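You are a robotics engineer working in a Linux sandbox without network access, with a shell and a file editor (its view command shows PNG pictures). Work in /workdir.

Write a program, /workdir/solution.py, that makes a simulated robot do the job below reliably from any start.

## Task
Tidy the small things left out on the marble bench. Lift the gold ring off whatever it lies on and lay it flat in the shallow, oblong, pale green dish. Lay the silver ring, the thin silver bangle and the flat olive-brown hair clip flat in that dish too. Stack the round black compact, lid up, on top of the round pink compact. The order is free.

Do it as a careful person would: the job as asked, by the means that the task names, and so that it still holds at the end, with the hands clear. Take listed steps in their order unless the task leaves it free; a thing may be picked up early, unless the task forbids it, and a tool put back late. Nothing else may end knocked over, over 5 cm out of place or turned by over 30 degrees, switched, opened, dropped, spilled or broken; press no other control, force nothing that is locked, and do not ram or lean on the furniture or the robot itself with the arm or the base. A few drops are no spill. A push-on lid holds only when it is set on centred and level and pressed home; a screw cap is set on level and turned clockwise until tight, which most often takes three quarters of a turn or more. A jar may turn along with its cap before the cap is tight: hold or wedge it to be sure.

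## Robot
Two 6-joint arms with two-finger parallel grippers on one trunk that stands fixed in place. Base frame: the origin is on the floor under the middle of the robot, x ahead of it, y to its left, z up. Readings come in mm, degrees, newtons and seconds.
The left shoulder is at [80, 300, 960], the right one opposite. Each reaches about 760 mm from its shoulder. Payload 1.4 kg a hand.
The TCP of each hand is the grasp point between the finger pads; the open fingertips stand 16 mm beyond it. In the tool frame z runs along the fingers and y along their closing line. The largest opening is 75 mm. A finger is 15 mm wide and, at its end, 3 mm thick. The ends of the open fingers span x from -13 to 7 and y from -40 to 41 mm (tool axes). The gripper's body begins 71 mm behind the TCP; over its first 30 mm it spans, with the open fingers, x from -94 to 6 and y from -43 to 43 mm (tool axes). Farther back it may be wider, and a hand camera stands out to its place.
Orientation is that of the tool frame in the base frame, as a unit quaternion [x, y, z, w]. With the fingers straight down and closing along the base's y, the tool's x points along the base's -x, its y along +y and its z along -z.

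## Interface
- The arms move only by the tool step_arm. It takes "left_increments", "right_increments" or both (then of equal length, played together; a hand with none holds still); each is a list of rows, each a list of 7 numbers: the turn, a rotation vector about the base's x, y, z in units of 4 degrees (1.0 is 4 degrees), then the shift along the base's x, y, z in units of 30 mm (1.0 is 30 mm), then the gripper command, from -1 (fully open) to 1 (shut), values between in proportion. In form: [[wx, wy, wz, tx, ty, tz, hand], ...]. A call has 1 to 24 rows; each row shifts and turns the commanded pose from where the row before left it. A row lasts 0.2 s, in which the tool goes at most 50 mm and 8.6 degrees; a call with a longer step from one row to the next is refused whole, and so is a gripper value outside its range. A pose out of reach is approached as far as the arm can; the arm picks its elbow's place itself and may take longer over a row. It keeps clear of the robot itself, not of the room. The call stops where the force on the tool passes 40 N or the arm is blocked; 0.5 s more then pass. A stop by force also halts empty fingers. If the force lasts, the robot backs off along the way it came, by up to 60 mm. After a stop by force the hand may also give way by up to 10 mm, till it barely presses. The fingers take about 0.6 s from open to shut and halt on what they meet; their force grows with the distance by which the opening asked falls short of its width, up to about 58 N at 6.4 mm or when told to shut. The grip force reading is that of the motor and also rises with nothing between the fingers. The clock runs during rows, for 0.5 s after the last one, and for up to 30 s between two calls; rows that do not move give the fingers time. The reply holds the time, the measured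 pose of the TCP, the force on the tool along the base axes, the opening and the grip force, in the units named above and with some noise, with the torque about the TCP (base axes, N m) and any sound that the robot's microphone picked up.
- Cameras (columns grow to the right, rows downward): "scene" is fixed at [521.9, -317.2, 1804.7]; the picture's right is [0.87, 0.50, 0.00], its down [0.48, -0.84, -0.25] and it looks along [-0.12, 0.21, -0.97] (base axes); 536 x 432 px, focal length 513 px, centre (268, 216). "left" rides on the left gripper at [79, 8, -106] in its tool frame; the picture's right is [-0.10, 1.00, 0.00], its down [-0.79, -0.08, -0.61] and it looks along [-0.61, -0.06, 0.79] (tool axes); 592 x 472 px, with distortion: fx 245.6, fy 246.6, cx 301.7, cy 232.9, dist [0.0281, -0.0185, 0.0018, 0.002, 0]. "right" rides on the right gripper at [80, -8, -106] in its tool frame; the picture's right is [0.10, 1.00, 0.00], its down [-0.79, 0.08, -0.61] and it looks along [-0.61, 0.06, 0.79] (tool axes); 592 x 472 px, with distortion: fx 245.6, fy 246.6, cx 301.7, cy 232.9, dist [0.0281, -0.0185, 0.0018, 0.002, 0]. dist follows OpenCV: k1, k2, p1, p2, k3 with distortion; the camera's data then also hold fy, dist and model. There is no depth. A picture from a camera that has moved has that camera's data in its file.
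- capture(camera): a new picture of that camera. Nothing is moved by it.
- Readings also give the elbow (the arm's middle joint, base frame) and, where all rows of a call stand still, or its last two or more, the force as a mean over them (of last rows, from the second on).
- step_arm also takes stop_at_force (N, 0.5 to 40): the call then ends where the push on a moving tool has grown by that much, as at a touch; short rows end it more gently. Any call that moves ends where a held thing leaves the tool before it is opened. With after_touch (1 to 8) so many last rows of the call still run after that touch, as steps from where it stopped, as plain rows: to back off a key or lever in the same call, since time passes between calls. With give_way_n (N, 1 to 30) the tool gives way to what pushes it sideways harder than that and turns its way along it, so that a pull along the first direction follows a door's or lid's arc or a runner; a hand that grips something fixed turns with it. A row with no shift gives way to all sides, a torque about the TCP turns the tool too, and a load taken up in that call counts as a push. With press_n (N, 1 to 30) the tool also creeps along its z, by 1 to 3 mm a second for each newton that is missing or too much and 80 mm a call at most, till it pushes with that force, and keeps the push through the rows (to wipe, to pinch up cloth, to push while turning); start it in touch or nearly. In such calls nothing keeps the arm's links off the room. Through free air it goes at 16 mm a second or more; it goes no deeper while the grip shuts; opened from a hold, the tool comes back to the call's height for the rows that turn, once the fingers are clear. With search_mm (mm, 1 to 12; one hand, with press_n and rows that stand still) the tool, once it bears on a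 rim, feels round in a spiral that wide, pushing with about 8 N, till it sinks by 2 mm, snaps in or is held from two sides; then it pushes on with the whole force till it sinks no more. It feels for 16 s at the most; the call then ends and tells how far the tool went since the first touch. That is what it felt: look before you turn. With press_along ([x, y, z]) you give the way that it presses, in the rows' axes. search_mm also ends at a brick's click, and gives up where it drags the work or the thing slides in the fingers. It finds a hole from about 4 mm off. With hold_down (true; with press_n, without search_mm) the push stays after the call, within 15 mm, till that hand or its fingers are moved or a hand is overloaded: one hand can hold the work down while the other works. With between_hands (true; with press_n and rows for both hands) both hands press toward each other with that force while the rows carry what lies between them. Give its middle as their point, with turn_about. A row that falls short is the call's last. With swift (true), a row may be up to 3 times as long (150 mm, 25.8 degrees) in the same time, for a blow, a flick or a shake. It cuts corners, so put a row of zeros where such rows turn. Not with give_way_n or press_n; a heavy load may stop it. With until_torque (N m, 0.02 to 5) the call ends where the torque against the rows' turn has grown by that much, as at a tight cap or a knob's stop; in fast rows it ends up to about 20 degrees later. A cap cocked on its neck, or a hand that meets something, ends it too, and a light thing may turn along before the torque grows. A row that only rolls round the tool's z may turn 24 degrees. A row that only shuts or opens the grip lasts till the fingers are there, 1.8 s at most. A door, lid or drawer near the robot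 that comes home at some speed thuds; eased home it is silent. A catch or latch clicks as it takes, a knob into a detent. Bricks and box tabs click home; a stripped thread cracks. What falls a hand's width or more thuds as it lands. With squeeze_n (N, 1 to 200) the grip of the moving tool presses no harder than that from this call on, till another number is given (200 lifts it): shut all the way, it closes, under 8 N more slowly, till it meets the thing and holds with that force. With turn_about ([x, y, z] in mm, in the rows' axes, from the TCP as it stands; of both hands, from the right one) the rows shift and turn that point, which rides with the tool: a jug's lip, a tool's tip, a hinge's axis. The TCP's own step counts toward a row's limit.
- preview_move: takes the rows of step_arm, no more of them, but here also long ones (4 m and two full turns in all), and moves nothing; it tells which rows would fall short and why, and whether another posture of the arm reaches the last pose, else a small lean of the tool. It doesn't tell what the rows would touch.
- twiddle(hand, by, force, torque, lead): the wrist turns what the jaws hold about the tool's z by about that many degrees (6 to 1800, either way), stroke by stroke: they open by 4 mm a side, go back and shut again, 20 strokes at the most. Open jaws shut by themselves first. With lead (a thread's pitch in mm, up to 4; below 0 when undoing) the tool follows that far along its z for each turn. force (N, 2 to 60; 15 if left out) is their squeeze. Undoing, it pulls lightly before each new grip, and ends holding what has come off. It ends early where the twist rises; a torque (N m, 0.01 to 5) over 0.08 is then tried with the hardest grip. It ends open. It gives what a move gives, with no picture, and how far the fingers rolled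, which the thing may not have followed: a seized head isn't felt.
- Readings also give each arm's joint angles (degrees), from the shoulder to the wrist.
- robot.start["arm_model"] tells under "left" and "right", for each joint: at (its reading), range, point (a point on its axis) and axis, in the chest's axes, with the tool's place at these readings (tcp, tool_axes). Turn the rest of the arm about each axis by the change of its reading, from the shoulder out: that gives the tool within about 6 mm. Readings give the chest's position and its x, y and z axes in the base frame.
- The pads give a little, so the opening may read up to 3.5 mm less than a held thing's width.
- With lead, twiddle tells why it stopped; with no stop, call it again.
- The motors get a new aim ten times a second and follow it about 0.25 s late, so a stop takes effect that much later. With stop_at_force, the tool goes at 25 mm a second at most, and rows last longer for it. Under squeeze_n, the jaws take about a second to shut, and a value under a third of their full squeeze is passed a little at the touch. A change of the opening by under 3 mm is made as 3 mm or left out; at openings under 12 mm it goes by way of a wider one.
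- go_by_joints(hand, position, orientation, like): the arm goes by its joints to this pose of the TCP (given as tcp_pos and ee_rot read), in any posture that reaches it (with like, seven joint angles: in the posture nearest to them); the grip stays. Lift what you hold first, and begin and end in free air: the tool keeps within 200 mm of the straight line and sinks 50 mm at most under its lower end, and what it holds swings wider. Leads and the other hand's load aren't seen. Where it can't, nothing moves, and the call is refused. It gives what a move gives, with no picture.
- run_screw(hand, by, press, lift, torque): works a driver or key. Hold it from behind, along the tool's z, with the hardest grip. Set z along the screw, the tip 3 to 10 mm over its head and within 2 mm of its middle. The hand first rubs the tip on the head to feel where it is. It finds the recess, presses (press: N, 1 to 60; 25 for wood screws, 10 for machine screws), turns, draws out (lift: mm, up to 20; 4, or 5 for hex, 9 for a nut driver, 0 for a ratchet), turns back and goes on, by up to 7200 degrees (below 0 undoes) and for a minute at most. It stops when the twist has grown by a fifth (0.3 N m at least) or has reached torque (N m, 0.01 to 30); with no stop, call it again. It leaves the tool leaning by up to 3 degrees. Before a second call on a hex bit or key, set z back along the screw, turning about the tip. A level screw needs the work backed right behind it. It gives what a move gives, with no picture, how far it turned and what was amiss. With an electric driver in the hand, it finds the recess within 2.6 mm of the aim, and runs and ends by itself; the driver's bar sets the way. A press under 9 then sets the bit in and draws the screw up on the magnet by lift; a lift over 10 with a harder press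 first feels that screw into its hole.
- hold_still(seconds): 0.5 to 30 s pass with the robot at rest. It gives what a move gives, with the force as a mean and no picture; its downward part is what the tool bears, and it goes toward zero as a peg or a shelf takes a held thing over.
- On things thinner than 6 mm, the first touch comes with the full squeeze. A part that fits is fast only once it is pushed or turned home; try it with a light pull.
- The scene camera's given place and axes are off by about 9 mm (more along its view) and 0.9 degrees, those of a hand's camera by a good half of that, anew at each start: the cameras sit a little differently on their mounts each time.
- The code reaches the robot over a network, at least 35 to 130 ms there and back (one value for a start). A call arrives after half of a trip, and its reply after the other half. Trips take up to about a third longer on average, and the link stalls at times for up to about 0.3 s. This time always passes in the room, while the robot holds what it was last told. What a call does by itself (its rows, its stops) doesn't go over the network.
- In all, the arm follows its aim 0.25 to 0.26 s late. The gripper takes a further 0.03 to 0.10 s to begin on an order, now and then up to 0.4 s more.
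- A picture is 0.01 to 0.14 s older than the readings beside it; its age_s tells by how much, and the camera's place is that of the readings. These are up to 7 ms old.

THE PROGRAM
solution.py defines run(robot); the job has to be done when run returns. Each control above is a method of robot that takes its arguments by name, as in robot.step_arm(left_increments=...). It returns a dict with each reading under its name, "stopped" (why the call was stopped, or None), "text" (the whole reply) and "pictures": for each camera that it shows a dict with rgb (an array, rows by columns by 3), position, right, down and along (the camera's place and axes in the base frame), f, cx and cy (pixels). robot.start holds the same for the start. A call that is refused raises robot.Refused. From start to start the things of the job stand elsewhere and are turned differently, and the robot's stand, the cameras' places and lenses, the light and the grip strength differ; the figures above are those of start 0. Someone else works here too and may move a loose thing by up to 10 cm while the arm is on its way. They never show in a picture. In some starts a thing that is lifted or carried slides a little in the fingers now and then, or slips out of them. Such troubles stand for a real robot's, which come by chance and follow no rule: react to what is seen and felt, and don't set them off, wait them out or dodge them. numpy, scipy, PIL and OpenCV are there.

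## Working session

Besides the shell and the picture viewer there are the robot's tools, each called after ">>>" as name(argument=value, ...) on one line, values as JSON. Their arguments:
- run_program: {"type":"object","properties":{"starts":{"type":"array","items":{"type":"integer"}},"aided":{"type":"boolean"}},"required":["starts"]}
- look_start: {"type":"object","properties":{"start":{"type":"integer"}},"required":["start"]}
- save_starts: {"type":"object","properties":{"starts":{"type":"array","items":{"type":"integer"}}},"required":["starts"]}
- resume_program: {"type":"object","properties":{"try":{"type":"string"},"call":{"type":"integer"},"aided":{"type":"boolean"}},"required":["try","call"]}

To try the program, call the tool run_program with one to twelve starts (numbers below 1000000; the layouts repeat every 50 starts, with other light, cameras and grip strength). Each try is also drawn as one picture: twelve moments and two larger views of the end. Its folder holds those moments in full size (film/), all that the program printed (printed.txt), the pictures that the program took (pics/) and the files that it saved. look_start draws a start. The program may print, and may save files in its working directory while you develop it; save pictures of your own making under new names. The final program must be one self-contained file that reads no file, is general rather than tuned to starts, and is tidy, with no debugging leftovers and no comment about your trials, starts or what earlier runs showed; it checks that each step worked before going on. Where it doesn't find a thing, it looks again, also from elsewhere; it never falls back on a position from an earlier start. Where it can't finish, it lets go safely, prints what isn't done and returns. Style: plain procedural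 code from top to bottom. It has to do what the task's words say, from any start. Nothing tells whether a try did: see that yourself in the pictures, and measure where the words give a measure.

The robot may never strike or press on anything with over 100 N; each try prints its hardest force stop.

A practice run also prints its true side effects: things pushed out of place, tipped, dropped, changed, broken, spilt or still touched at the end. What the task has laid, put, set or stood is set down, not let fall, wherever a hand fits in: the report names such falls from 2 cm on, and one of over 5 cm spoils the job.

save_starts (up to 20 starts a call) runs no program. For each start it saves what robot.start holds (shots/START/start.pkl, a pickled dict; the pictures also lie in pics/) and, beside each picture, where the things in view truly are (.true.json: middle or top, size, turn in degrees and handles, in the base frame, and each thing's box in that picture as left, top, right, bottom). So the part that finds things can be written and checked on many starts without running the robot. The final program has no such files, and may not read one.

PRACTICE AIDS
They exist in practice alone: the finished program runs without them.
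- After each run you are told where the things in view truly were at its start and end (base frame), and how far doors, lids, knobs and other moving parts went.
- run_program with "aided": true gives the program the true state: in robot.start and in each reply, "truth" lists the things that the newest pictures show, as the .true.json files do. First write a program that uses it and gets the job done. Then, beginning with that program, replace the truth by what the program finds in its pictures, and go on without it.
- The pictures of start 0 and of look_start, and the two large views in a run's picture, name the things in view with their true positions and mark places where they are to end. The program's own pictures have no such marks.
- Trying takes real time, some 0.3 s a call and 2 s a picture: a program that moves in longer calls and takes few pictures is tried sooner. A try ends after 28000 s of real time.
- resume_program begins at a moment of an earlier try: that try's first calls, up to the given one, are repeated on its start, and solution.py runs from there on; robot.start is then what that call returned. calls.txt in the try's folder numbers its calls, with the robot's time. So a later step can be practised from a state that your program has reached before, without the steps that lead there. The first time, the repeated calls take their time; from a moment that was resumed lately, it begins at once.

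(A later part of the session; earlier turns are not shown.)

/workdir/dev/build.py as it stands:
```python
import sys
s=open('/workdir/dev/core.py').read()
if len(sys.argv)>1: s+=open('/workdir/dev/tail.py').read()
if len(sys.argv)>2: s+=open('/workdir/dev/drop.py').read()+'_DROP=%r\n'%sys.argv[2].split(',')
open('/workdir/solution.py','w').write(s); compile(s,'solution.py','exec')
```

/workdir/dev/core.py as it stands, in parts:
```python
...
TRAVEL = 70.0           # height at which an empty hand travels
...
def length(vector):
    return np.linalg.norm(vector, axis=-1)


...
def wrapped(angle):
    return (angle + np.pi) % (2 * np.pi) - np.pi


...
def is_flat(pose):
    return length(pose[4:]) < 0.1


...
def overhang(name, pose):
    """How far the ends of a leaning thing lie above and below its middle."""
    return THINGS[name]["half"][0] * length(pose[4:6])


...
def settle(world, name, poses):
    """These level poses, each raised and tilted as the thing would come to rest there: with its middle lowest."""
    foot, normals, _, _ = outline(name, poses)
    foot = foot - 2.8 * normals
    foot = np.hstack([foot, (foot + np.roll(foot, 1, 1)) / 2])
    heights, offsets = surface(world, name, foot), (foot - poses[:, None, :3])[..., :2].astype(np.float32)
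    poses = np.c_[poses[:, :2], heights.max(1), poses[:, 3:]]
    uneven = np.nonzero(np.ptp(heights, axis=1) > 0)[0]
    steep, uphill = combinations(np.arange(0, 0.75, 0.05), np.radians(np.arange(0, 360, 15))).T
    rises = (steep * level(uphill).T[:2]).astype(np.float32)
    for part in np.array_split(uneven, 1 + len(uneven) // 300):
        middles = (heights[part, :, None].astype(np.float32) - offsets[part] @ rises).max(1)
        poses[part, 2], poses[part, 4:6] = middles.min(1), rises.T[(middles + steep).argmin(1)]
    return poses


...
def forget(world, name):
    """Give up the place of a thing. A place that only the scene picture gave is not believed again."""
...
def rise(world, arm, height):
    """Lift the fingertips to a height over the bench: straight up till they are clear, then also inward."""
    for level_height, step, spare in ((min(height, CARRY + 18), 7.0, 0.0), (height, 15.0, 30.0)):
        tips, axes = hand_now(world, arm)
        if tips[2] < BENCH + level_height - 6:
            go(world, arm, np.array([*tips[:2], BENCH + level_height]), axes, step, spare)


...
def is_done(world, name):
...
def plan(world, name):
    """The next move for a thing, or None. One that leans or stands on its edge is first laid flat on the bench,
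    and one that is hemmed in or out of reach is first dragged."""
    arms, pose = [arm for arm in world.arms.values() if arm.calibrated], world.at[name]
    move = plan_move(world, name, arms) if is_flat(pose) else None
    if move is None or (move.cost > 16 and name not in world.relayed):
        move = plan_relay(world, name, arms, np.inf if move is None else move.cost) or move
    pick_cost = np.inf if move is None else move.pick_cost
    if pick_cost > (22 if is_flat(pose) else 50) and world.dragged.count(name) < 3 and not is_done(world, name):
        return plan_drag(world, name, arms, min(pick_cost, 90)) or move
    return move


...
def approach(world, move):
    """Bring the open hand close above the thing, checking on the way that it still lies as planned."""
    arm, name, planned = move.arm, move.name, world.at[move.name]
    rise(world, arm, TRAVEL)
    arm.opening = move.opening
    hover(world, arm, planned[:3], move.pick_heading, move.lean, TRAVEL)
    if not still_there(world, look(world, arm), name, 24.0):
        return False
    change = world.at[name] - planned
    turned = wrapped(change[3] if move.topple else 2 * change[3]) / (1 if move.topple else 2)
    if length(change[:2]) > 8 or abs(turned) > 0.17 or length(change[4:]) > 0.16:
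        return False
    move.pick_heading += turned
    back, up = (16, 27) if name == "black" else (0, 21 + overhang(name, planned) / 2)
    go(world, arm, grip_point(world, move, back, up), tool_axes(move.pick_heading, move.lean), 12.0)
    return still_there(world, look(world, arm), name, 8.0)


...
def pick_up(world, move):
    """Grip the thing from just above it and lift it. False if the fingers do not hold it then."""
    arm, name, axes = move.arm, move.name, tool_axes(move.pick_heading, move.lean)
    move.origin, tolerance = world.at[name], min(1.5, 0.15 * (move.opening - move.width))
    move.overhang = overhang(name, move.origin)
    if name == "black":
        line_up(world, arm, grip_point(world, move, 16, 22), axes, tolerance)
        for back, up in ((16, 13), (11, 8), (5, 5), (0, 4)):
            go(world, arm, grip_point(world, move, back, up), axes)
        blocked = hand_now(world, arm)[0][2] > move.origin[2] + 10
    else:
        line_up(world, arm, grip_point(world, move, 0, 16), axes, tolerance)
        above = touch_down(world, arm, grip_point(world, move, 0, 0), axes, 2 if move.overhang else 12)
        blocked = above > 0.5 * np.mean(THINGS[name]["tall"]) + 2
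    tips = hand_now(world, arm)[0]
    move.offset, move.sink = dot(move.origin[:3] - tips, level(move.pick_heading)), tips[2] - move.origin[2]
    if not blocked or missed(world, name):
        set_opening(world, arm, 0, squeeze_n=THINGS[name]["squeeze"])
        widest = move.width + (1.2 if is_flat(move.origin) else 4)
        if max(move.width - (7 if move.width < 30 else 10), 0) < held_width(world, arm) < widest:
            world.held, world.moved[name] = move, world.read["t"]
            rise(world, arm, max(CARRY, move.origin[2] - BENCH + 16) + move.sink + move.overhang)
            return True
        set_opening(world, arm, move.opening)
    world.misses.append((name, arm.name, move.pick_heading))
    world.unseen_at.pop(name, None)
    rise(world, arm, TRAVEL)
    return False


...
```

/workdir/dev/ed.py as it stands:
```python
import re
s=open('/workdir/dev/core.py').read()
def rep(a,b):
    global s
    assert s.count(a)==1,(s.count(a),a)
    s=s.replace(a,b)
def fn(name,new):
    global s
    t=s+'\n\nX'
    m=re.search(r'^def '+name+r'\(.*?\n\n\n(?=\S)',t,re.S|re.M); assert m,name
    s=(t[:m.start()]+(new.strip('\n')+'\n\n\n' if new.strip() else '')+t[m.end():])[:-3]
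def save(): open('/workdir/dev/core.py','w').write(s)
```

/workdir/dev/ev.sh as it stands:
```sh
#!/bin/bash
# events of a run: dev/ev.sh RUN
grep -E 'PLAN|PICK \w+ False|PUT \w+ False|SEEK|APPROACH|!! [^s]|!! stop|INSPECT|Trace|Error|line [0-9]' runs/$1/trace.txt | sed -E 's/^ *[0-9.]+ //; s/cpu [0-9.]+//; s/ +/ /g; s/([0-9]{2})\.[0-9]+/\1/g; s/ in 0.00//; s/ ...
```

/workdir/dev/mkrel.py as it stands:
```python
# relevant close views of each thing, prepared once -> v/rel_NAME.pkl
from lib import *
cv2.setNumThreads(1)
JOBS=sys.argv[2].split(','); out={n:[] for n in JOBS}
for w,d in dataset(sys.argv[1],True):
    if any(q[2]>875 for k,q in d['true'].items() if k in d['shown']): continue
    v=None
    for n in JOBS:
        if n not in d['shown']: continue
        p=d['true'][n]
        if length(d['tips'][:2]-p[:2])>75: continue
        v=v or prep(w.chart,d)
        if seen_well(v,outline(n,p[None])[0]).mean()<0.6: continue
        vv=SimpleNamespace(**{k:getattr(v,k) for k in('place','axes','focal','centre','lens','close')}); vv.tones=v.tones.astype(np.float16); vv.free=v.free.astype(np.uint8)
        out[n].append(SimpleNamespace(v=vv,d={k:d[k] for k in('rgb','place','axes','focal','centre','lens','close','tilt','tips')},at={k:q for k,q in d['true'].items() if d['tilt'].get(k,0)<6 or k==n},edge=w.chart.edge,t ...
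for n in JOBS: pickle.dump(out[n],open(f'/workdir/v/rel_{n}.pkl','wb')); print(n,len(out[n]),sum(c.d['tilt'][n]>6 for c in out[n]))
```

```bash
cd /workdir; grep -E "find clip|PICK|TOUCH|touch|line" runs/025_start112/trace.txt | sed -n 4,60p | cut -c1-200; cat dev/vw.py | head -30
```

```text
 55.0 c29 PICK bangle True 63.60 z 32.22
 95.0 c57   touch 1.93 miss fwd -0.3 side 0.3 [2.8, -0.3, 3.3]
 98.3 c59 PICK bangle True 65.10 z 30.42
110.3 c68   touch 0.14 miss fwd -1.0 side -1.1 [-1.7, -0.6, -0.4]
131.4 c79   find clip v14 [435.5 214.0 850.0 270d] (0.94,1.00,1.00) d [0.6 -0.1]
134.8 c82   find clip v15 [435.6 215.3 850.0 270d] (0.81,1.00,0.93) d [0.1 1.3]
141.9 c87   touch 1.84 miss fwd -0.1 side 0.4 [-4.6, -1.0, 0.7]
145.6 c89 PICK clip True 12.50 z 33.47
159.4 c99   find clip v16 [537.9 34.8 850.0 3d RISE 0.00,0.00 ROLL -90] (0.81,1.00,1.00) ALL
166.0 c102   find clip v17 [537.1 35.3 850.0 183d RISE 0.00,0.00 ROLL 90] (0.66,1.00,1.00) d [-0.7 0.5]
169.8 c105   find clip v18 [537.2 34.8 850.0 362d RISE 0.00,0.00 ROLL -90] (0.81,1.00,1.00) d [0.1 -0.5]
173.7 c108   find clip v19 [537.7 35.3 850.0 362d RISE 0.00,0.00 ROLL -90] (0.80,1.00,1.00) d [0.5 0.5]
177.2 c111   find clip v20 [536.2 35.4 850.0 358d] (0.41,1.00,0.37) d [-1.5 0.1]
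191.8 c121   touch 7.70 miss fwd 0.8 side 4.2 [-10.3, 2.1, -0.4]
196.1 c123 PICK clip False 74.90 z 66.18
202.7 c126   find clip v21 [537.1 34.3 850.0 364d RISE 0.00,0.00 ROLL -90] (0.66,1.00,1.00) d [0.9 -1.1]
209.5 c129   find clip v22 [537.9 35.9 850.0 358d RISE 0.00,0.00 ROLL -90] (0.44,1.00,0.88) d [0.8 1.6]
213.6 c132   find clip v23 [537.0 33.9 850.0 362d RISE 0.00,0.00 ROLL -90] (0.77,1.00,1.00) d [-1.0 -2.0]
219.7 c136   touch 13.55 miss fwd -0.4 side -0.7 [5.6, -0.2, 1.8]
233.1 c140 PICK clip False 72.90 z 66.06
236.3 c143   find clip v24 [525.9 33.4 850.0 546d RISE 0.00,0.00 ROLL 90] (0.49,1.00,0.88) d [-11.0 -0.6]
240.8 c146   find clip v25 [532.3 32.0 850.0 722d RISE 0.00,0.00 ROLL -90] (0.56,1.00,0.83) d [6.4 -1.4]
245.5 c149   find clip v26 [525.0 33.6 850.0 717d RISE 0.00,0.00 ROLL -90] (0.35,1.00,0.93) d [-7.3 1.6]
249.2 c152   find clip v27 [527.5 32.9 850.0 721d] (0.21,1.00,0.27) d [2.5 -0.6]
255.2 c156   touch 14.77 miss fwd -1.0 side 2.7 [-13.5, 4.2, -0.8]
269.9 c160 PICK clip False 72.50 z 66.57
276.6 c163   find clip v28 [513.7 30.8 861.6 716d RISE 0.35,-0.61 ROLL -90] (0.58,1.00,1.00) d [-13.9 -2.1]
281.7 c166   find clip v29 [508.2 30.5 865.1 711d RISE 0.18,-0.68 ROLL -90] (0.45,1.00,1.00) d [-5.5 -0.3]
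286.0 c169   find clip v30 [504.2 32.5 864.0 717d RISE 0.46,-0.46 ROLL -90] (0.25,1.00,1.00) d [-4.0 2.0]
290.8 c172   find clip v31 [508.6 30.6 865.1 710d RISE 0.18,-0.68 ROLL -90] (0.49,1.00,1.00) d [4.4 -1.9]
295.3 c175   find clip v32 [494.2 31.3 860.2 711d RISE 0.28,-0.48 ROLL -90] (0.30,1.00,1.00) d [-14.4 0.7]
318.6 c188   touch 1.94 miss fwd -1.0 side 0.4 [-0.5, 0.4, 3.2]
323.1 c191 PICK silver True 21.80 z 36.96
335.2 c201   touch 0.96 miss fwd 0.8 side -0.1 [-5.9, -2.1, -1.0]
365.3 c220   touch 2.38 miss fwd -3.6 side -0.5 [-3.7, 2.1, -1.0]
368.6 c222 PICK gold True 21.10 z 30.44
384.3 c232   touch 0.14 miss fwd -1.3 side -0.2 [2.3, -2.3, 1.6]
415.3 c256 PICK black True 67.90 z 33.42
445.4 c278 PICK black True 71.00 z 43.61
465.8 c289   touch 6.14 miss fwd 0.4 side -0.5 [-2.2, -0.6, -0.6]
488.7 c307 PICK black True 69.00 z 34.92
502.6 c317   touch 0.63 miss fwd -1.4 side 0.5 [-0.5, 0.5, 1.5]
517.9 c331   find clip v57 [513.1 29.3 850.0 740d] (0.56,1.00,0.76) d [18.9 -1.9]
# view dev pictures: python3 dev/vw.py RUN out.png v1 v2 ... [-r raw] [-s scale]
import sys,pickle; sys.path.insert(0,'/workdir/dev')
from core import *; from mont import mont
def load(run): return pickle.load(open(f'/workdir/runs/{run}/views.pkl','rb'))
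def draw(d,raw=False,s=1,crop=None):
    v=SimpleNamespace(**d); im=cv2.resize(d['rgb'][:,:,::-1].copy(),None,fx=s,fy=s,interpolation=cv2.INTER_CUBIC)
    if not raw:
        cs,_=cv2.findContours(cv2.resize(d['free'],None,fx=s,fy=s),cv2.RETR_LIST,cv2.CHAIN_APPROX_NONE); cv2.drawContours(im,cs,-1,(255,128,0),1)
        def o(n,p,c):
            for q in project(v,silhouette(v,n,p[None])[0][0]):
                if np.abs(q).max()<900: cv2.circle(im,tuple(((q+.5)*s).astype(int).tolist()),1,c,-1)
        for n,p in d['at'].items(): o(n,p,(0,255,255))
        for n,near,r in d['finds']:
            if r is not None: o(n,r,(0,0,255))
    if crop: im=im[int(crop[1]*s):int(crop[3]*s),int(crop[0]*s):int(crop[2]*s)].copy()
    return im
if __name__=='__main__':
    a=sys.argv[1:]; raw='-r' in a; a=[x for x in a if x!='-r']; s=1; crop=None; cols=3
    if '-s' in a: i=a.index('-s'); s=float(a[i+1]); del a[i:i+2]
    if '-n' in a: i=a.index('-n'); cols=int(a[i+1]); del a[i:i+2]
    if '-c' in a: i=a.index('-c'); crop=eval(a[i+1]); del a[i:i+2]
    D=load(a[0]); ims=[]
    for k in a[2:]:
        if ':' in k: r,k=k.split(':'); D=load(r)
        im=draw(D['views'][int(k)],raw,s,crop); cv2.putText(im,k,(4,16),0,.6,(0,255,0),2); ims.append(im)
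    cv2.imwrite(a[1],mont(ims,min(cols,len(ims))))
```

```bash
cd /workdir; python3 dev/vw.py 025_start112 v/a.png 16 17 20 23 24 27 28 29 32 -n 3 -c "(100,60,500,360)" -s 1.3
```

```text
(no output)
```

View /workdir/v/a.png

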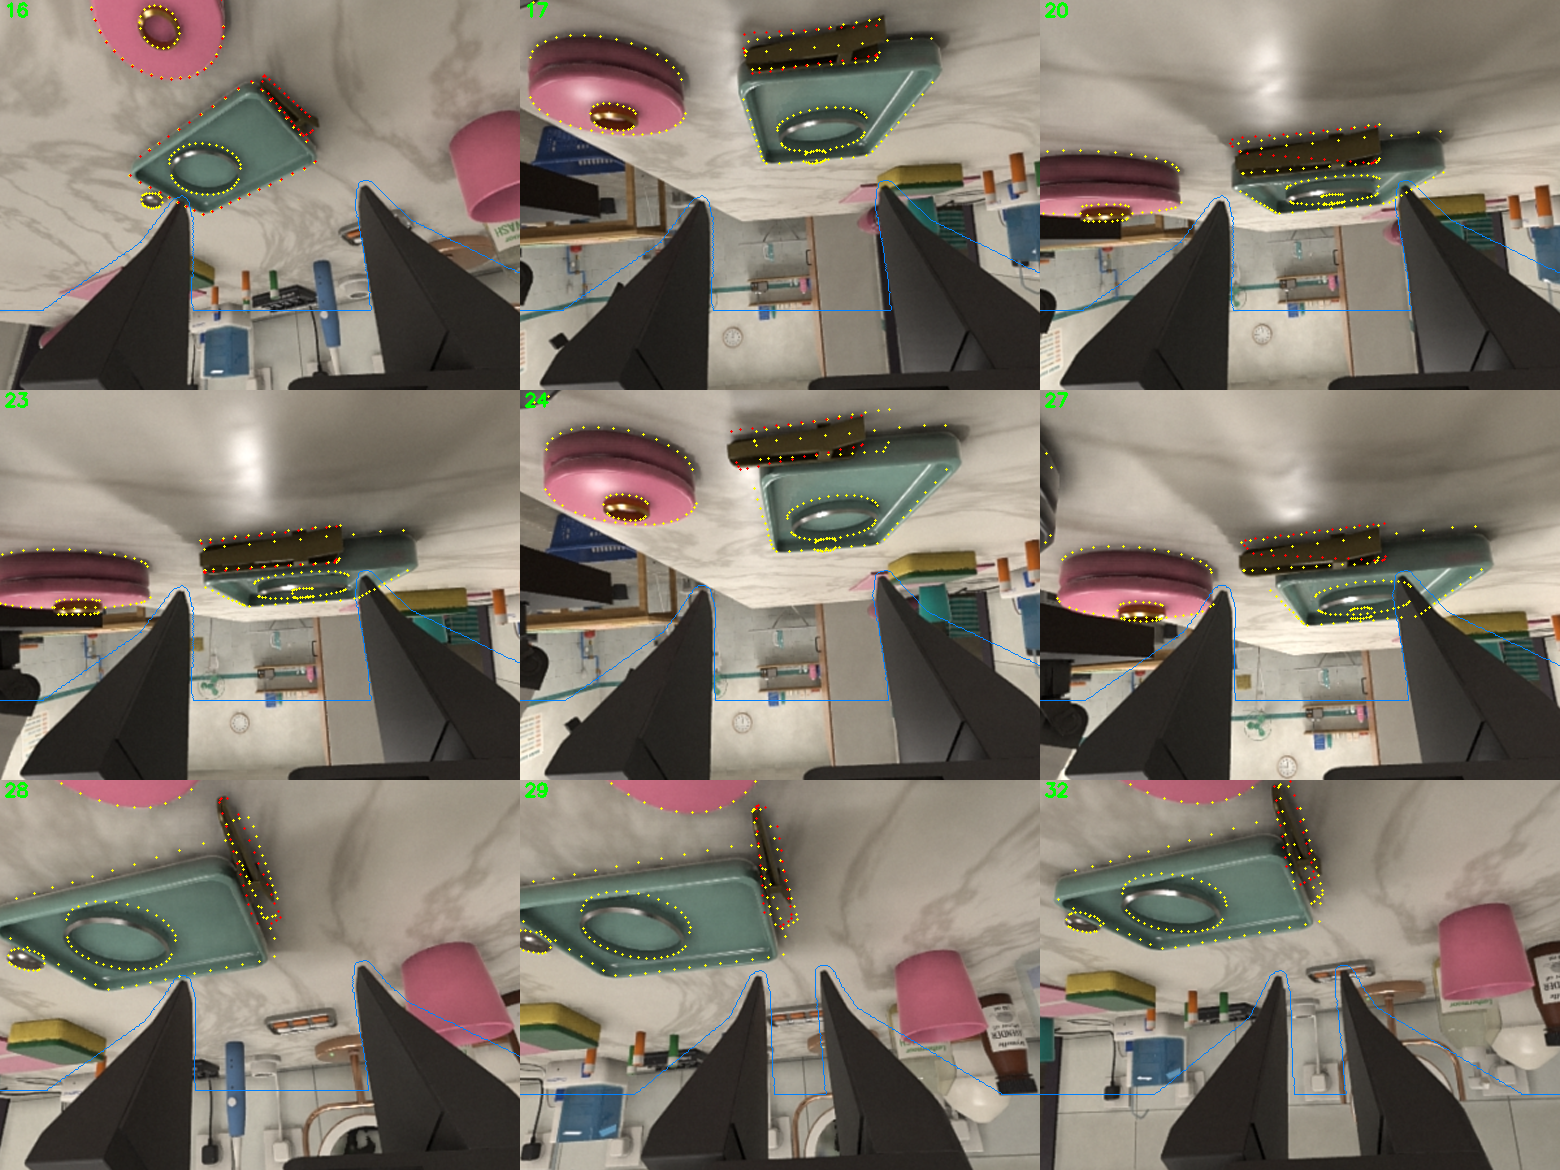

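```bash
cd /workdir/dev; cat > p.py <<'E'
from ed import *
rep('''    if pick_cost > (22 if is_flat(pose) else 50) and world.dragged.count(name) < 3 and not is_done(world, name):''',
'''    if pick_cost > (50 if overhang(name, pose) else 22) and world.dragged.count(name) < 3 and not is_done(world, name):''')
rep('''    turned = wrapped(change[3] if move.topple else 2 * change[3]) / (1 if move.topple else 2)
    if length(change[:2]) > 8 or abs(turned) > 0.17 or length(change[4:]) > 0.16:
        return False
''','''    turned = wrapped(change[3] + change[6]) if move.topple else wrapped(2 * change[3]) / 2
    if length(change[:2]) > 8 or abs(turned) > 0.17 or length(change[4:6]) + abs(np.sin(change[6])) > 0.16:
        return False
''')
rep('''    world.unseen_at.pop(name, None)
    rise(world, arm, TRAVEL)
''','''    world.unseen_at.pop(name, None)
    forget(world, name)
    rise(world, arm, TRAVEL)
''')
save()
E
python3 p.py; cd ..; cat dev/tail.py | head -70; cat dev/resume.py; grep -n "^94\|^95\|^96\|^97" runs/025_start112/calls.txt | cut -c1-120
```

```text
# ================= dev tracing =================
import pickle as _pk, time as _tm, traceback as _tb
_out=None; _views=[]; _W=[None]; _calls=[]; _truth=[None]; _n=[0]
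def _f(x):
    if isinstance(x,np.ndarray): return '['+' '.join('%.1f'%v for v in x.ravel()[:3])+(' %.0fd'%np.degrees(x[3])+('' if is_flat(x) else ' RISE %.2f,%.2f ROLL %.0f'%(x[4],x[5],np.degrees(x[6]))) if x.shape==(7,) else '')+']'
    if isinstance(x,(float,np.floating)): return '%.2f'%x
    if isinstance(x,tuple): return '('+','.join(_f(v) for v in x)+')'
    return str(x)
def _log(*a):
    print('%5.1f c%d'%(_W[0].read.get('t',0) if _W[0] else 0,_n[0]),*[_f(x) for x in a],file=_out,flush=True)
def _wrap(name,after):
    fn=globals()[name]
    def g(*a,**k):
        if a and hasattr(a[0],'robot'): _W[0]=a[0]
        t=_tm.process_time(); r=fn(*a,**k); after(r,_tm.process_time()-t,*a,**k); return r
    globals()[name]=g
_fit=[0]
def _a_fine(r,t,*a): _fit[0]=r[0]
def _keep(v,tag):
    d={k:x for k,x in vars(v).items() if k in('place','axes','focal','centre','lens','close')}
    d.update(tag=tag,call=_n[0],rgb=_last[0],free=v.free.astype(np.uint8),at=dict(_W[0].at),truth=_truth[0],finds=[]); v.dev=d; v.no=len(_views); _views.append(d)
def _a_look(v,t,w,arm):
    _keep(v,arm.name); tips,ax=as_true(arm,*read_pose(w.read,arm.name)); v.dev.update(tips=tips,tool=ax,width=w.read[arm.name+'_gripper_width'])
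    _log('look',v.no,arm.name[0],'fit',_fit[0],'n',len(arm.sightings),'tips',tips,'roll %.1f'%np.degrees(ax[2,1]),'scale %.3f'%arm.errors[-1],'cpu',t)
def _a_find(r,t,w,v,name,near=None,reach=12):
    if not hasattr(v,'dev'): _keep(v,'scene')
    if name in('pink','dish') and 'black' in w.at: v=without(v,'black',w.at['black'])
    v.dev['finds'].append((name,near,r))
    sc=(float(edge_scores(v,name,r[None],1.8)[0]),float(likeness(v,name,r)),float(stands_free(w,v,name,r))) if r is not None else ''
    _log('  find',name,'v%d'%v.no,r,sc,'ALL' if near is None else ('d '+_f((r-near)[:2]) if r is not None else 'near '+_f(near)))
def _a_plan(m,t,w,name):
    if m and m.drag is not None: return _log('PLAN',name,m.arm.name,'DRAG cost',m.cost,'lean %.0f'%np.degrees(m.lean),'pick %.0f'%np.degrees(m.pick_heading),m.drag,_tr(name))
    _log('PLAN',name,*((m.arm.name,'cost',m.cost,'lean %.0f'%np.degrees(m.lean),'w',m.width,'in',m.inset,'pick %.0f'%np.degrees(m.pick_heading),'place',m.place,'h %.0f'%np.degrees(m.place_heading),'RELAY' if m.relay_to else '','TOPPLE %.1f'%m.topple if m.topple else '','cpu',t) if m else ('NONE',)))
def _a_steer(r,t,w,arm,tips,axes,*a):
    r=tips-hand_now(w,arm)[0]
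    _log('    go z %.1f'%(tips[2]-BENCH),'elb %.0f'%w.read[arm.name+'_joint angles'][3],'miss fwd %.1f side %.1f up %.1f'%(-dot(r,np.cross(UP,axes[:,1])),dot(r,axes[:,1]),r[2]),'F',w.read[arm.name+'_force'])
class _Robot:
    def __init__(s,r): s.r=r; s.start=r.start; s.Refused=r.Refused
    def __getattr__(s,n):
        def f(**k):
            r=getattr(s.r,n)(**k); _n[0]+=1
            if n=='capture': _last[0]=r['pictures'][k['camera']]['rgb']
            if r.get('truth'): _truth[0]=[t for t in r['truth'] if t['name'] in('gold ring','silver ring','bangle','hair clip','powder compact','jewellery dish')]
            _calls.append((n,k,{a:b for a,b in r.items() if a not in('pictures','truth')},_truth[0]))
            if r.get('stopped') or 'out of reach' in r['text']: _log('!!',r.get('stopped'),[l[:150] for l in r['text'].split('\n') if 'reach' in l])
            for l in r['text'].split('\n'):
                if 'sound' in l or 'heard' in l: _log('!!',l)
            return r
        return f
_last=[None]
_wrap('fine_match',_a_fine); _wrap('look',_a_look); _wrap('find',_a_find); _wrap('plan',_a_plan); _wrap('go',_a_steer)
_wrap('measure_fingertips',lambda r,t,arm,*a:_log('tips',arm.name,None if r is None else r+arm.camera_place))
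_wrap('touch_down',lambda r,t,w,arm,tips,axes,feel:_log('  touch',r,'miss fwd %.1f side %.1f'%(-dot(tips-hand_now(w,arm)[0],np.cross(UP,axes[:,1])),dot(tips-hand_now(w,arm)[0],axes[:,1])),w.read[arm.name+'_force']))
_wrap('set_opening',lambda r,t,w,arm,o,**k:_log('  opening',float(o),'->',w.read[arm.name+'_gripper_width'],w.read[arm.name+'_gripper_force']))
_wrap('pick_up',lambda r,t,w,m:_log('PICK',m.name,r,w.read[m.arm.name+'_gripper_width'],'z',hand_now(w,m.arm)[0][2]-BENCH))
_wrap('deliver',lambda r,t,w,m:_log('PUT',m.name,r))
_wrap('approach',lambda r,t,w,m:r or _log('APPROACH failed',m.name))
_wrap('seek',lambda r,t,w,n:_log('SEEK',n,w.at.get(n)))
_wrap('inspect',lambda r,t,w:_log('INSPECT done:',[n for n in JOBS if is_done(w,n)],'missing',missing(w)))
_wrap('survey',lambda r,t,w:_log('SURVEY done:',[n for n in JOBS if is_done(w,n)],'missing',[n for n in THINGS if n not in w.at],'cpu',t))
def _tr(name):
    T=_truth[0]
    if not T: return ''
    key=dict(gold='gold ring',silver='silver ring',clip='hair clip',bangle='bangle',black='powder compact')[name]
    return ' '.join('T%s y%.0f tilt%s'%([int(v) for v in t['centre']],t['yaw'],t.get('tilt')) for t in T if t['name']==key and 'centre' in t)
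_wrap('pick_up',lambda r,t,w,m:_log('     ',_tr(m.name)))
_wrap('carry',lambda r,t,w,m,*a:_log('  carry',r,'w',w.read[m.arm.name+'_gripper_width'],_tr(m.name)))
_wrap('deliver',lambda r,t,w,m:_log('     ',_tr(m.name)))
# resume.py RUN name[,name] : dev build that can start from a moment of RUN (names = things marked awry)
import sys,pickle,subprocess
subprocess.run(['python3','/workdir/dev/build.py','dev'])
S=pickle.load(open(f'/workdir/runs/{sys.argv[1]}/views.pkl','rb'))['start']
open('/workdir/solution.py','a').write('''
_S=%r
_AWRY=%r
_run3=run; _tidy=tidy
def tidy(world):
    world.awry|=set(_AWRY); _tidy(world)
def run(robot):
    st=dict(robot.start); st.update(robot.hold_still(seconds=.5)); st.update(_S)
    st['pictures']={h:robot.capture(camera=h)['pictures'][h] for h in SIDES}
    _run3(SimpleNamespace(start=st,Refused=robot.Refused,**{n:getattr(robot,n) for n in('step_arm','capture','hold_still')}))
'''%({k:S[k] for k in('arm_model','chest position')},sys.argv[2].split(',') if len(sys.argv)>2 else []))
94:94 153.3 s capture
95:95 154.9 s step_arm
96:96 156.2 s step_arm
97:97 158.4 s step_arm
```

```bash
cd /workdir; python3 dev/resume.py 025_start112 clip
```

```text
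(no output)
```

>>> resume_program(try="025_start112", call=96, aided=true)

```text
start 112: the program ran to its end; ended at 658 s after 306 calls; force stops 0; side effects: none; picture: runs/026_start112/film.png
truly, at the start (base frame, mm): gold ring middle [450.0, 30.0, 871.0], turned -90.0 degrees; jewellery dish top [565.0, -30.0, 854.0], turned -90.0 degrees; silver ring middle [568.0, -139.0, 853.0], turned -115.0 degrees; bangle middle [537.0, -317.0, 854.0], turned -29.0 degrees; hair clip middle [452.0, 233.0, 854.0], turned -92.0 degrees; powder compact middle [454.0, 134.0, 855.0], turned 66.0 degrees; powder compact middle [450.0, 30.0, 855.0], turned -90.0 degrees; compact lid middle [454.0, 134.0, 865.0], turned to -0.0 degrees (shut 0.0, open 115.0); compact lid middle [450.0, 30.0, 865.0], turned to -0.0 degrees (shut 0.0, open 115.0); hair clip jaw middle [452.0, 230.0, 857.0], turned to -0.0 degrees (shut 0.0, open 28.0); jewellery dish middle [565.0, -30.0, 858.0], turned -90.0 degrees
truly, at the end (base frame, mm): gold ring middle [593.0, -10.0, 857.0], turned -103.0 degrees; jewellery dish top [568.0, -26.0, 854.0], turned -92.0 degrees; silver ring middle [564.0, -52.0, 857.0], turned -107.0 degrees; bangle middle [567.0, -48.0, 858.0], turned -12.0 degrees; hair clip middle [566.0, 20.0, 858.0], turned -2.0 degrees; powder compact middle [451.0, 29.0, 873.0], turned 65.0 degrees; powder compact middle [450.0, 30.0, 855.0], turned -90.0 degrees
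truly, parts that move: compact lid turns from 0 (shut) to 115 (open) degrees: -0 at the start, -0 to -0 on the way, -0 at the end; compact lid turns from 0 (shut) to 115 (open) degrees: -0 at the start, -0 to -0 on the way, -0 at the end; hair clip jaw turns from 0 (shut) to 28 (open) degrees: -0 at the start, -0 to -0 on the way, -0 at the end; Sunday lid turns from 0 (shut) to 120 (open) degrees: -0 at the start, -0 to -0 on the way, -0 at the end; hand wash bottle pump slides from 0 (shut) to 12 (open) mm: -0 at the start, -0 to -0 on the way, -0 at the end; compact lid turns from 0 (shut) to 115 (open) degrees: -0 at the start, -0 to -0 on the way, -0 at the end; dental drawer slides from 0 (shut) to 336 (open) mm: 0 at the start, 0 to 0 on the way, 0 at the end; Saturday lid turns from 0 (shut) to 120 (open) degrees: -0 at the start, -0 to -0 on the way, -0 at the end
All five things are in their places.
```

```bash
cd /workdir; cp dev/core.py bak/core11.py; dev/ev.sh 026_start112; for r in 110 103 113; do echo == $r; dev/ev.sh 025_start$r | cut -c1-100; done
```

```text
c17 PLAN clip left DRAG cost 14 lean 34 pick -9 ([0.0 0.0 7.5],[-4.2 23 0.0]) T[551, 51, 856] y2 tilt91
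c34 PLAN clip left cost 12 lean 43 w 60 pick -86 place [438 200 850 45d] h -45 RELAY TOPPLE -0.8 
c37 APPROACH failed clip
c37 PLAN clip left DRAG cost 7.18 lean 34 pick -9 ([0.0 0.0 7.5],[-4.2 23 0.0]) T[551, 52, 856] y2 tilt91
c54 PLAN clip left cost 12 lean 43 w 60 pick -85 place [438 200 850 45d] h -45 RELAY TOPPLE -0.8 
c57 APPROACH failed clip
c57 PLAN clip left cost 23 lean 49 w 60 pick -89 place [450 200 850 46d] h -44 RELAY TOPPLE -0.8 
c69 PICK clip False 73 z 69
c72 SEEK clip [537 38 850 3d RISE 0.00,0.00 ROLL -90]
c72 PLAN clip left cost 24 lean 49 w 60 pick -87 place [450 200 850 46d] h -44 RELAY TOPPLE -0.8 
c87 PICK clip False 72 z 67
c90 SEEK clip [525 35 850 11d RISE 0.00,0.00 ROLL 90]
c90 PLAN clip left DRAG cost 6.41 lean 31 pick -10 ([0.0 0.0 7.5],[-12 20 0.0]) T[537, 52, 856] y1 tilt91
c107 PLAN clip left cost 17 lean 43 w 60 pick -89 place [438 200 850 45d] h -45 RELAY TOPPLE -0.8 
c110 APPROACH failed clip
c110 PLAN clip left cost 32 lean 49 w 60 pick -91 place [390 44 850 52d] h -38 RELAY TOPPLE -0.8 
c127 PICK clip False 73 z 71
c130 SEEK clip [523 43 850 1d RISE 0.00,0.00 ROLL -90]
c130 PLAN clip left cost 51 lean 49 w 60 pick -89 place [450 200 850 46d] h -44 RELAY TOPPLE -0.8 
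c144 PICK clip False 72 z 70
c147 SEEK clip [509 42 850 -0d RISE 0.00,0.00 ROLL -90]
c147 PLAN clip left cost 40 lean 49 w 60 pick -90 place [450 200 850 46d] h -44 RELAY TOPPLE -0.8 
c173 PLAN clip left cost 9.50 lean 37 w 12 in 16 pick 48 place [547 8.9 854 -1d] h -1 
c200 PLAN silver right cost 1.81 lean 37 w 23 pick 17 place [552 -66 854 25d] h 25 
c229 PLAN gold right cost 12 lean 46 w 22 pick 40 place [578 -22 854 46d] h 46 
c260 PLAN black left cost 0.44 lean 22 w 70 pick 4 place [436 12 868 -37d] h -37 
c266 APPROACH failed black
c269 SEEK black [478 150 850 0d]
c269 PLAN black left cost 0.11 lean 22 w 70 pick -35 place [438 13 868 -37d] h -37 
c302 INSPECT done: ['bangle', 'clip', 'silver', 'gold', 'black'] missing []
== 110
c16 PLAN bangle right cost 3.69 lean 40 w 66 pick -6 place [519 -95 854 54d] h 54 
c34 !! DROPPED bangle gap -10 T[552, -143, 867] y132 tilt22
c34 PUT bangle False
c39 SEEK bangle [554 -130 862 0d RISE -0.28,0.28 ROLL 0]
c39 PLAN bangle right cost 5.16 lean 43 w 66 pick -46 place [402 -112 850 29d] h 29 RELAY 
c42 APPROACH failed bangle
c45 SEEK bangle [553 -131 862 0d RISE -0.28,0.28 ROLL 0]
c45 PLAN bangle right cost 5.28 lean 43 w 66 pick -46 place [402 -112 850 29d] h 29 RELAY 
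c77 PLAN bangle right cost 1.15 lean 22 w 66 pick 29 place [514 -96 854 42d] h 42 
c104 PLAN clip left cost 5.82 lean 40 w 12 pick 24 place [520 -21 854 -5d] h -5 
c124 !! DROPPED clip gap -19 T[516, -24, 858] y-4 tilt0
c124 PUT clip False
c129 SEEK clip [518 -11 854 -3d]
c129 PLAN clip right cost 19 lean 43 w 60 pick 87 place [517 -14 854 2d] h 92 
c162 PLAN silver right cost 0.00 lean 22 w 23 pick 23 place [517 -101 854 23d] h 23 
c188 PLAN gold right cost 0.72 lean 28 w 22 pick 41 place [538 -47 854 28d] h 28 
c219 PLAN black left cost 0.00 lean 22 w 70 pick -25 place [402 -8.2 868 -42d] h -42 
c238 !! DROPPED black gap -8 T[401, 3, 873] y-94 tilt0 T[401, -19, 855] y-90 tilt0
c238 PUT black False
c245 SEEK black [403 10 864 0d RISE -0.12,-0.43 ROLL 0]
c245 PLAN black left cost 9.52 lean 37 w 70 pick -105 place [402 80 850 -33d] h -33 RELAY 
c249 APPROACH failed black
c249 PLAN black right cost 2.37 lean 22 w 70 pick 78 place [402 80 850 48d] h 48 RELAY 
c255 APPROACH failed black
c255 PLAN black right cost 1.64 lean 22 w 70 pick 89 place [402 80 850 48d] h 48 RELAY 
c273 PICK black False 75 z 73
c273 PLAN black right cost 0.81 lean 22 w 70 pick 74 place [402 80 850 48d] h 48 RELAY 
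c276 APPROACH failed black
c276 PLAN black right cost 1.66 lean 22 w 70 pick 73 place [402 80 850 48d] h 48 RELAY 
c282 APPROACH failed black
c289 SEEK black [409 10 863 0d RISE -0.20,-0.35 ROLL 0]
c289 PLAN black right cost 8.39 lean 33 w 70 pick 62 place [402 80 850 48d] h 48 RELAY 
c292 APPROACH failed black
c316 SEEK black [410 13 868 0d]
c316 PLAN black left cost 0.00 lean 22 w 70 pick -39 place [402 -8.2 868 -42d] h -42 
c320 APPROACH failed black
c320 PLAN black right cost 4.24 lean 22 w 70 pick 72 place [402 80 850 48d] h 48 RELAY 
c325 APPROACH failed black
c325 PLAN black right cost 1.46 lean 22 w 70 pick 73 place [402 80 850 48d] h 48 RELAY 
c331 APPROACH failed black
c357 SEEK black [410 13 868 0d]
c357 PLAN black left cost 0.00 lean 22 w 70 pick -39 place [402 -8.2 868 -42d] h -42 
c361 APPROACH failed black
c361 PLAN black right cost 4.61 lean 22 w 70 pick 72 place [402 80 850 48d] h 48 RELAY 
c366 APPROACH failed black
c366 PLAN black right cost 1.52 lean 22 w 70 pick 73 place [402 80 850 48d] h 48 RELAY 
c395 PLAN black left cost 0.00 lean 22 w 70 pick -36 place [404 -7.3 868 -42d] h -42 
c428 INSPECT done: ['bangle', 'clip', 'silver', 'gold', 'black'] missing []
== 103
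c18 PLAN bangle right cost 3.26 lean 37 w 66 pick 22 place [574 -52 854 44d] h 44 
c35 !! DROPPED bangle gap -4 T[527, -90, 867] y-140 tilt23
c35 PUT bangle False
c40 SEEK bangle [542 -86 862 0d RISE 0.28,0.28 ROLL 0]
c40 PLAN bangle right cost 5.01 lean 28 w 66 pick 44 place [450 -160 850 20d] h 20 RELAY 
c70 PLAN bangle right cost 3.31 lean 37 w 66 pick 20 place [574 -53 854 44d] h 44 
c100 PLAN clip left cost 8.11 lean 40 w 12 pick 54 place [573 24 854 2d] h 2 
c120 !! DROPPED clip gap -1 T[557, 29, 860] y176 tilt91
c120 PUT clip False
c140 SEEK clip [557 35 860 173d RISE -0.24,-0.06 ROLL -90]
c140 PLAN clip right cost 46 lean 52 w 60 pick 83 place [450 -160 850 110d] h 20 RELAY TOPPLE -0.8 
c145 APPROACH failed clip
c145 PLAN clip left cost 65 lean 40 w 8.00 pick -4 place [450 104 850 153d] h -27 RELAY 
c180 PLAN clip left cost 12 lean 2 w 60 pick 239 place [450 -172 850 -140d] h -50 RELAY TOPPLE 0.8 
c195 PICK clip False 72 z 69
c195 PLAN clip left cost 15 lean 2 w 60 pick 239 place [450 -172 850 -140d] h -50 RELAY TOPPLE 0.8 
c225 PLAN clip right cost 6.63 lean 43 w 12 pick -318 place [573 25 854 194d] h 14 
c255 PLAN silver right cost 1.80 lean 37 w 23 pick 11 place [581 -51 854 25d] h 25 
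c282 PLAN gold right cost 4.74 lean 43 w 22 pick 40 place [600 0.8 854 38d] h 38 
c312 PLAN black left cost 1.80 lean 37 w 70 pick -10 place [461 33 868 -34d] h -34 
c334 !! DROPPED black gap -4 T[470, 56, 873] y-137 tilt0 T[451, 33, 855] y-89 tilt0
c334 PUT black False
c341 SEEK black [479 57 863 0d RISE -0.28,-0.28 ROLL 0]
c341 PLAN black right cost 2.05 lean 37 w 70 pick 45 place [450 128 850 48d] h 48 RELAY 
c344 APPROACH failed black
c344 PLAN black right cost 2.39 lean 37 w 70 pick 46 place [450 128 850 48d] h 48 RELAY 
c347 APPROACH failed black
c347 PLAN black left cost 1.72 lean 28 w 70 pick 19 place [461 33 868 -34d] h -34 
c353 APPROACH failed black
c353 PLAN black right cost 8.50 lean 43 w 70 pick 45 place [450 128 850 48d] h 48 RELAY 
c358 APPROACH failed black
c358 PLAN black right cost 3.14 lean 40 w 70 pick 46 place [450 128 850 48d] h 48 RELAY 
c364 APPROACH failed black
c373 SEEK black [480 57 863 0d RISE -0.28,-0.28 ROLL 0]
c373 PLAN black right cost 2.05 lean 37 w 70 pick 45 place [450 128 850 48d] h 48 RELAY 
c376 APPROACH failed black
c376 PLAN black right cost 2.37 lean 37 w 70 pick 46 place [450 128 850 48d] h 48 RELAY 
c379 APPROACH failed black
c379 PLAN black left cost 1.63 lean 22 w 70 pick 19 place [461 33 868 -34d] h -34 
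c385 APPROACH failed black
c385 PLAN black right cost 4.02 lean 37 w 70 pick 45 place [450 128 850 48d] h 48 RELAY 
c391 APPROACH failed black
c391 PLAN black right cost 2.45 lean 37 w 70 pick 46 place [450 128 850 48d] h 48 RELAY 
c419 PLAN black left cost 0.00 lean 22 w 70 pick -27 place [464 38 868 -33d] h -33 
c435 !!  7 (left hand): slip
c435 PUT black False
c440 SEEK black [430 113 850 0d]
c440 PLAN black left cost 0.00 lean 22 w 70 pick -27 place [461 36 868 -33d] h -33 
c473 INSPECT done: ['bangle', 'clip', 'silver', 'gold', 'black'] missing []
== 113
c18 PLAN bangle right cost 3.91 lean 43 w 66 pick 9 place [588 -18 854 46d] h 46 
c37 !! DROPPED bangle gap 18 T[576, -67, 866] y175 tilt21
c37 PUT bangle False
c42 SEEK bangle [600 -78 861 0d RISE 0.00,0.35 ROLL 0]
c42 PLAN bangle right cost 27 lean 40 w 66 pick 27 place [414 152 850 52d] h 52 RELAY 
c57 PICK bangle False 73 z 71
c57 PLAN bangle right cost 29 lean 52 w 66 pick 77 place [414 152 850 52d] h 52 RELAY 
c60 APPROACH failed bangle
c60 PLAN bangle right cost 3.87 lean 43 w 66 pick 9 place [586 -18 854 46d] h 46 
c63 APPROACH failed bangle
c63 PLAN bangle right cost 30 lean 40 w 66 pick 12 place [414 152 850 52d] h 52 RELAY 
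c80 PICK bangle False 75 z 70
c80 PLAN bangle right cost 24 lean 49 w 66 pick 77 place [414 152 850 52d] h 52 RELAY 
c83 APPROACH failed bangle
c83 PLAN bangle right cost 17 lean 49 w 66 pick 82 place [414 152 850 52d] h 52 RELAY 
c114 PLAN bangle left cost 3.29 lean 37 w 66 pick -23 place [584 36 854 -45d] h -45 
c148 PLAN clip left cost 9.20 lean 43 w 12 pick 70 place [581 -40 854 -15d] h -15 
c167 !! DROPPED clip gap 15 T[506, 127, 854] y39 tilt0
c167 PUT clip False
c172 SEEK clip [526 119 850 39d]
c172 PLAN clip left cost 7.95 lean 43 w 12 pick 39 place [583 -38 854 -15d] h -15 
c200 PLAN silver right cost 4.04 lean 43 w 23 pick 32 place [577 36 854 33d] h 33 
c232 PLAN gold left cost 2.52 lean 43 w 22 pick -29 place [606 -14 854 -30d] h -30 
c263 PLAN black left cost 0.00 lean 22 w 70 pick -9 place [469 70 868 -29d] h -29 
c266 APPROACH failed black
c269 SEEK black [596 167 850 0d]
c269 PLAN black left cost 0.72 lean 28 w 70 pick -14 place [469 71 868 -29d] h -29 
c288 !! DROPPED black gap -8 T[473, 99, 873] y155 tilt0 T[451, 82, 855] y-90 tilt0
c288 PUT black False
c295 SEEK black [488 87 864 0d RISE -0.39,-0.22 ROLL 0]
c295 PLAN black right cost 4.60 lean 40 w 70 pick 32 place [414 152 850 52d] h 52 RELAY 
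c299 APPROACH failed black
c299 PLAN black left cost 11 lean 22 w 70 pick 53 place [414 152 850 -23d] h -23 RELAY 
c305 APPROACH failed black
c305 PLAN black left cost 1.79 lean 22 w 70 pick 31 place [414 152 850 -23d] h -23 RELAY 
c321 PICK black False 74 z 70
c321 PLAN black left cost 8.18 lean 33 w 70 pick 17 place [414 152 850 -23d] h -23 RELAY 
c324 APPROACH failed black
c327 SEEK black [478 78 868 0d]
c327 PLAN bangle left cost 27 lean 46 w 66 pick -87 place [600 -4.5 854 -59d] h -59 
c330 APPROACH failed bangle
c330 PLAN black left cost 0.00 lean 22 w 70 pick -28 place [468 73 868 -29d] h -29 
c361 INSPECT done: ['bangle', 'clip', 'silver', 'gold', 'black'] missing []
```

```bash
cd /workdir; python3 dev/ds.py 025_start110 025_start103 025_start113 025_start111 025_start115 025_start118 025_start112 >/dev/null 2>&1; cd dev; python3 mkrel.py '025*' black; python3 e8.py black; cat > p.py <<'E'
from ed import *
rep('''    foot = np.hstack([foot, (foot + np.roll(foot, 1, 1)) / 2])
''','''    within = [foot[:, ::3] * size + poses[:, None, :3] * (1 - size) for size in (0, 0.3, 0.6) if name == "black"]
    foot = np.hstack([foot, (foot + np.roll(foot, 1, 1)) / 2, *within])
''')
save()
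E
python3 p.py; python3 e8.py black
```

```text
black 98 12
black flat 86 miss 8 off 13 wrong attitude 14.0 err [0.8 6.1] score [0.25 0.3  0.89 0.97]
black tilted 12 miss 0 off 1 wrong attitude 0.0 err [1.3 2.3] score [0.6  0.62 0.71 0.83]
23
black flat 86 miss 0 off 1 wrong attitude 0.0 err [0.7 1.5] score [0.56 0.71 0.89 0.97]
black tilted 12 miss 0 off 0 wrong attitude 0.0 err [1.7 2.2] score [0.63 0.63 0.71 0.83]
1
```

View /workdir/v/a.png

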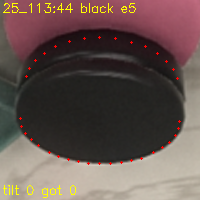

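```bash
cd /workdir; cp dev/core.py bak/core12.py; python3 dev/build.py dev; df -h /workdir | tail -1
```

```text
/dev/vda        252G   12G   70G  15% /
```

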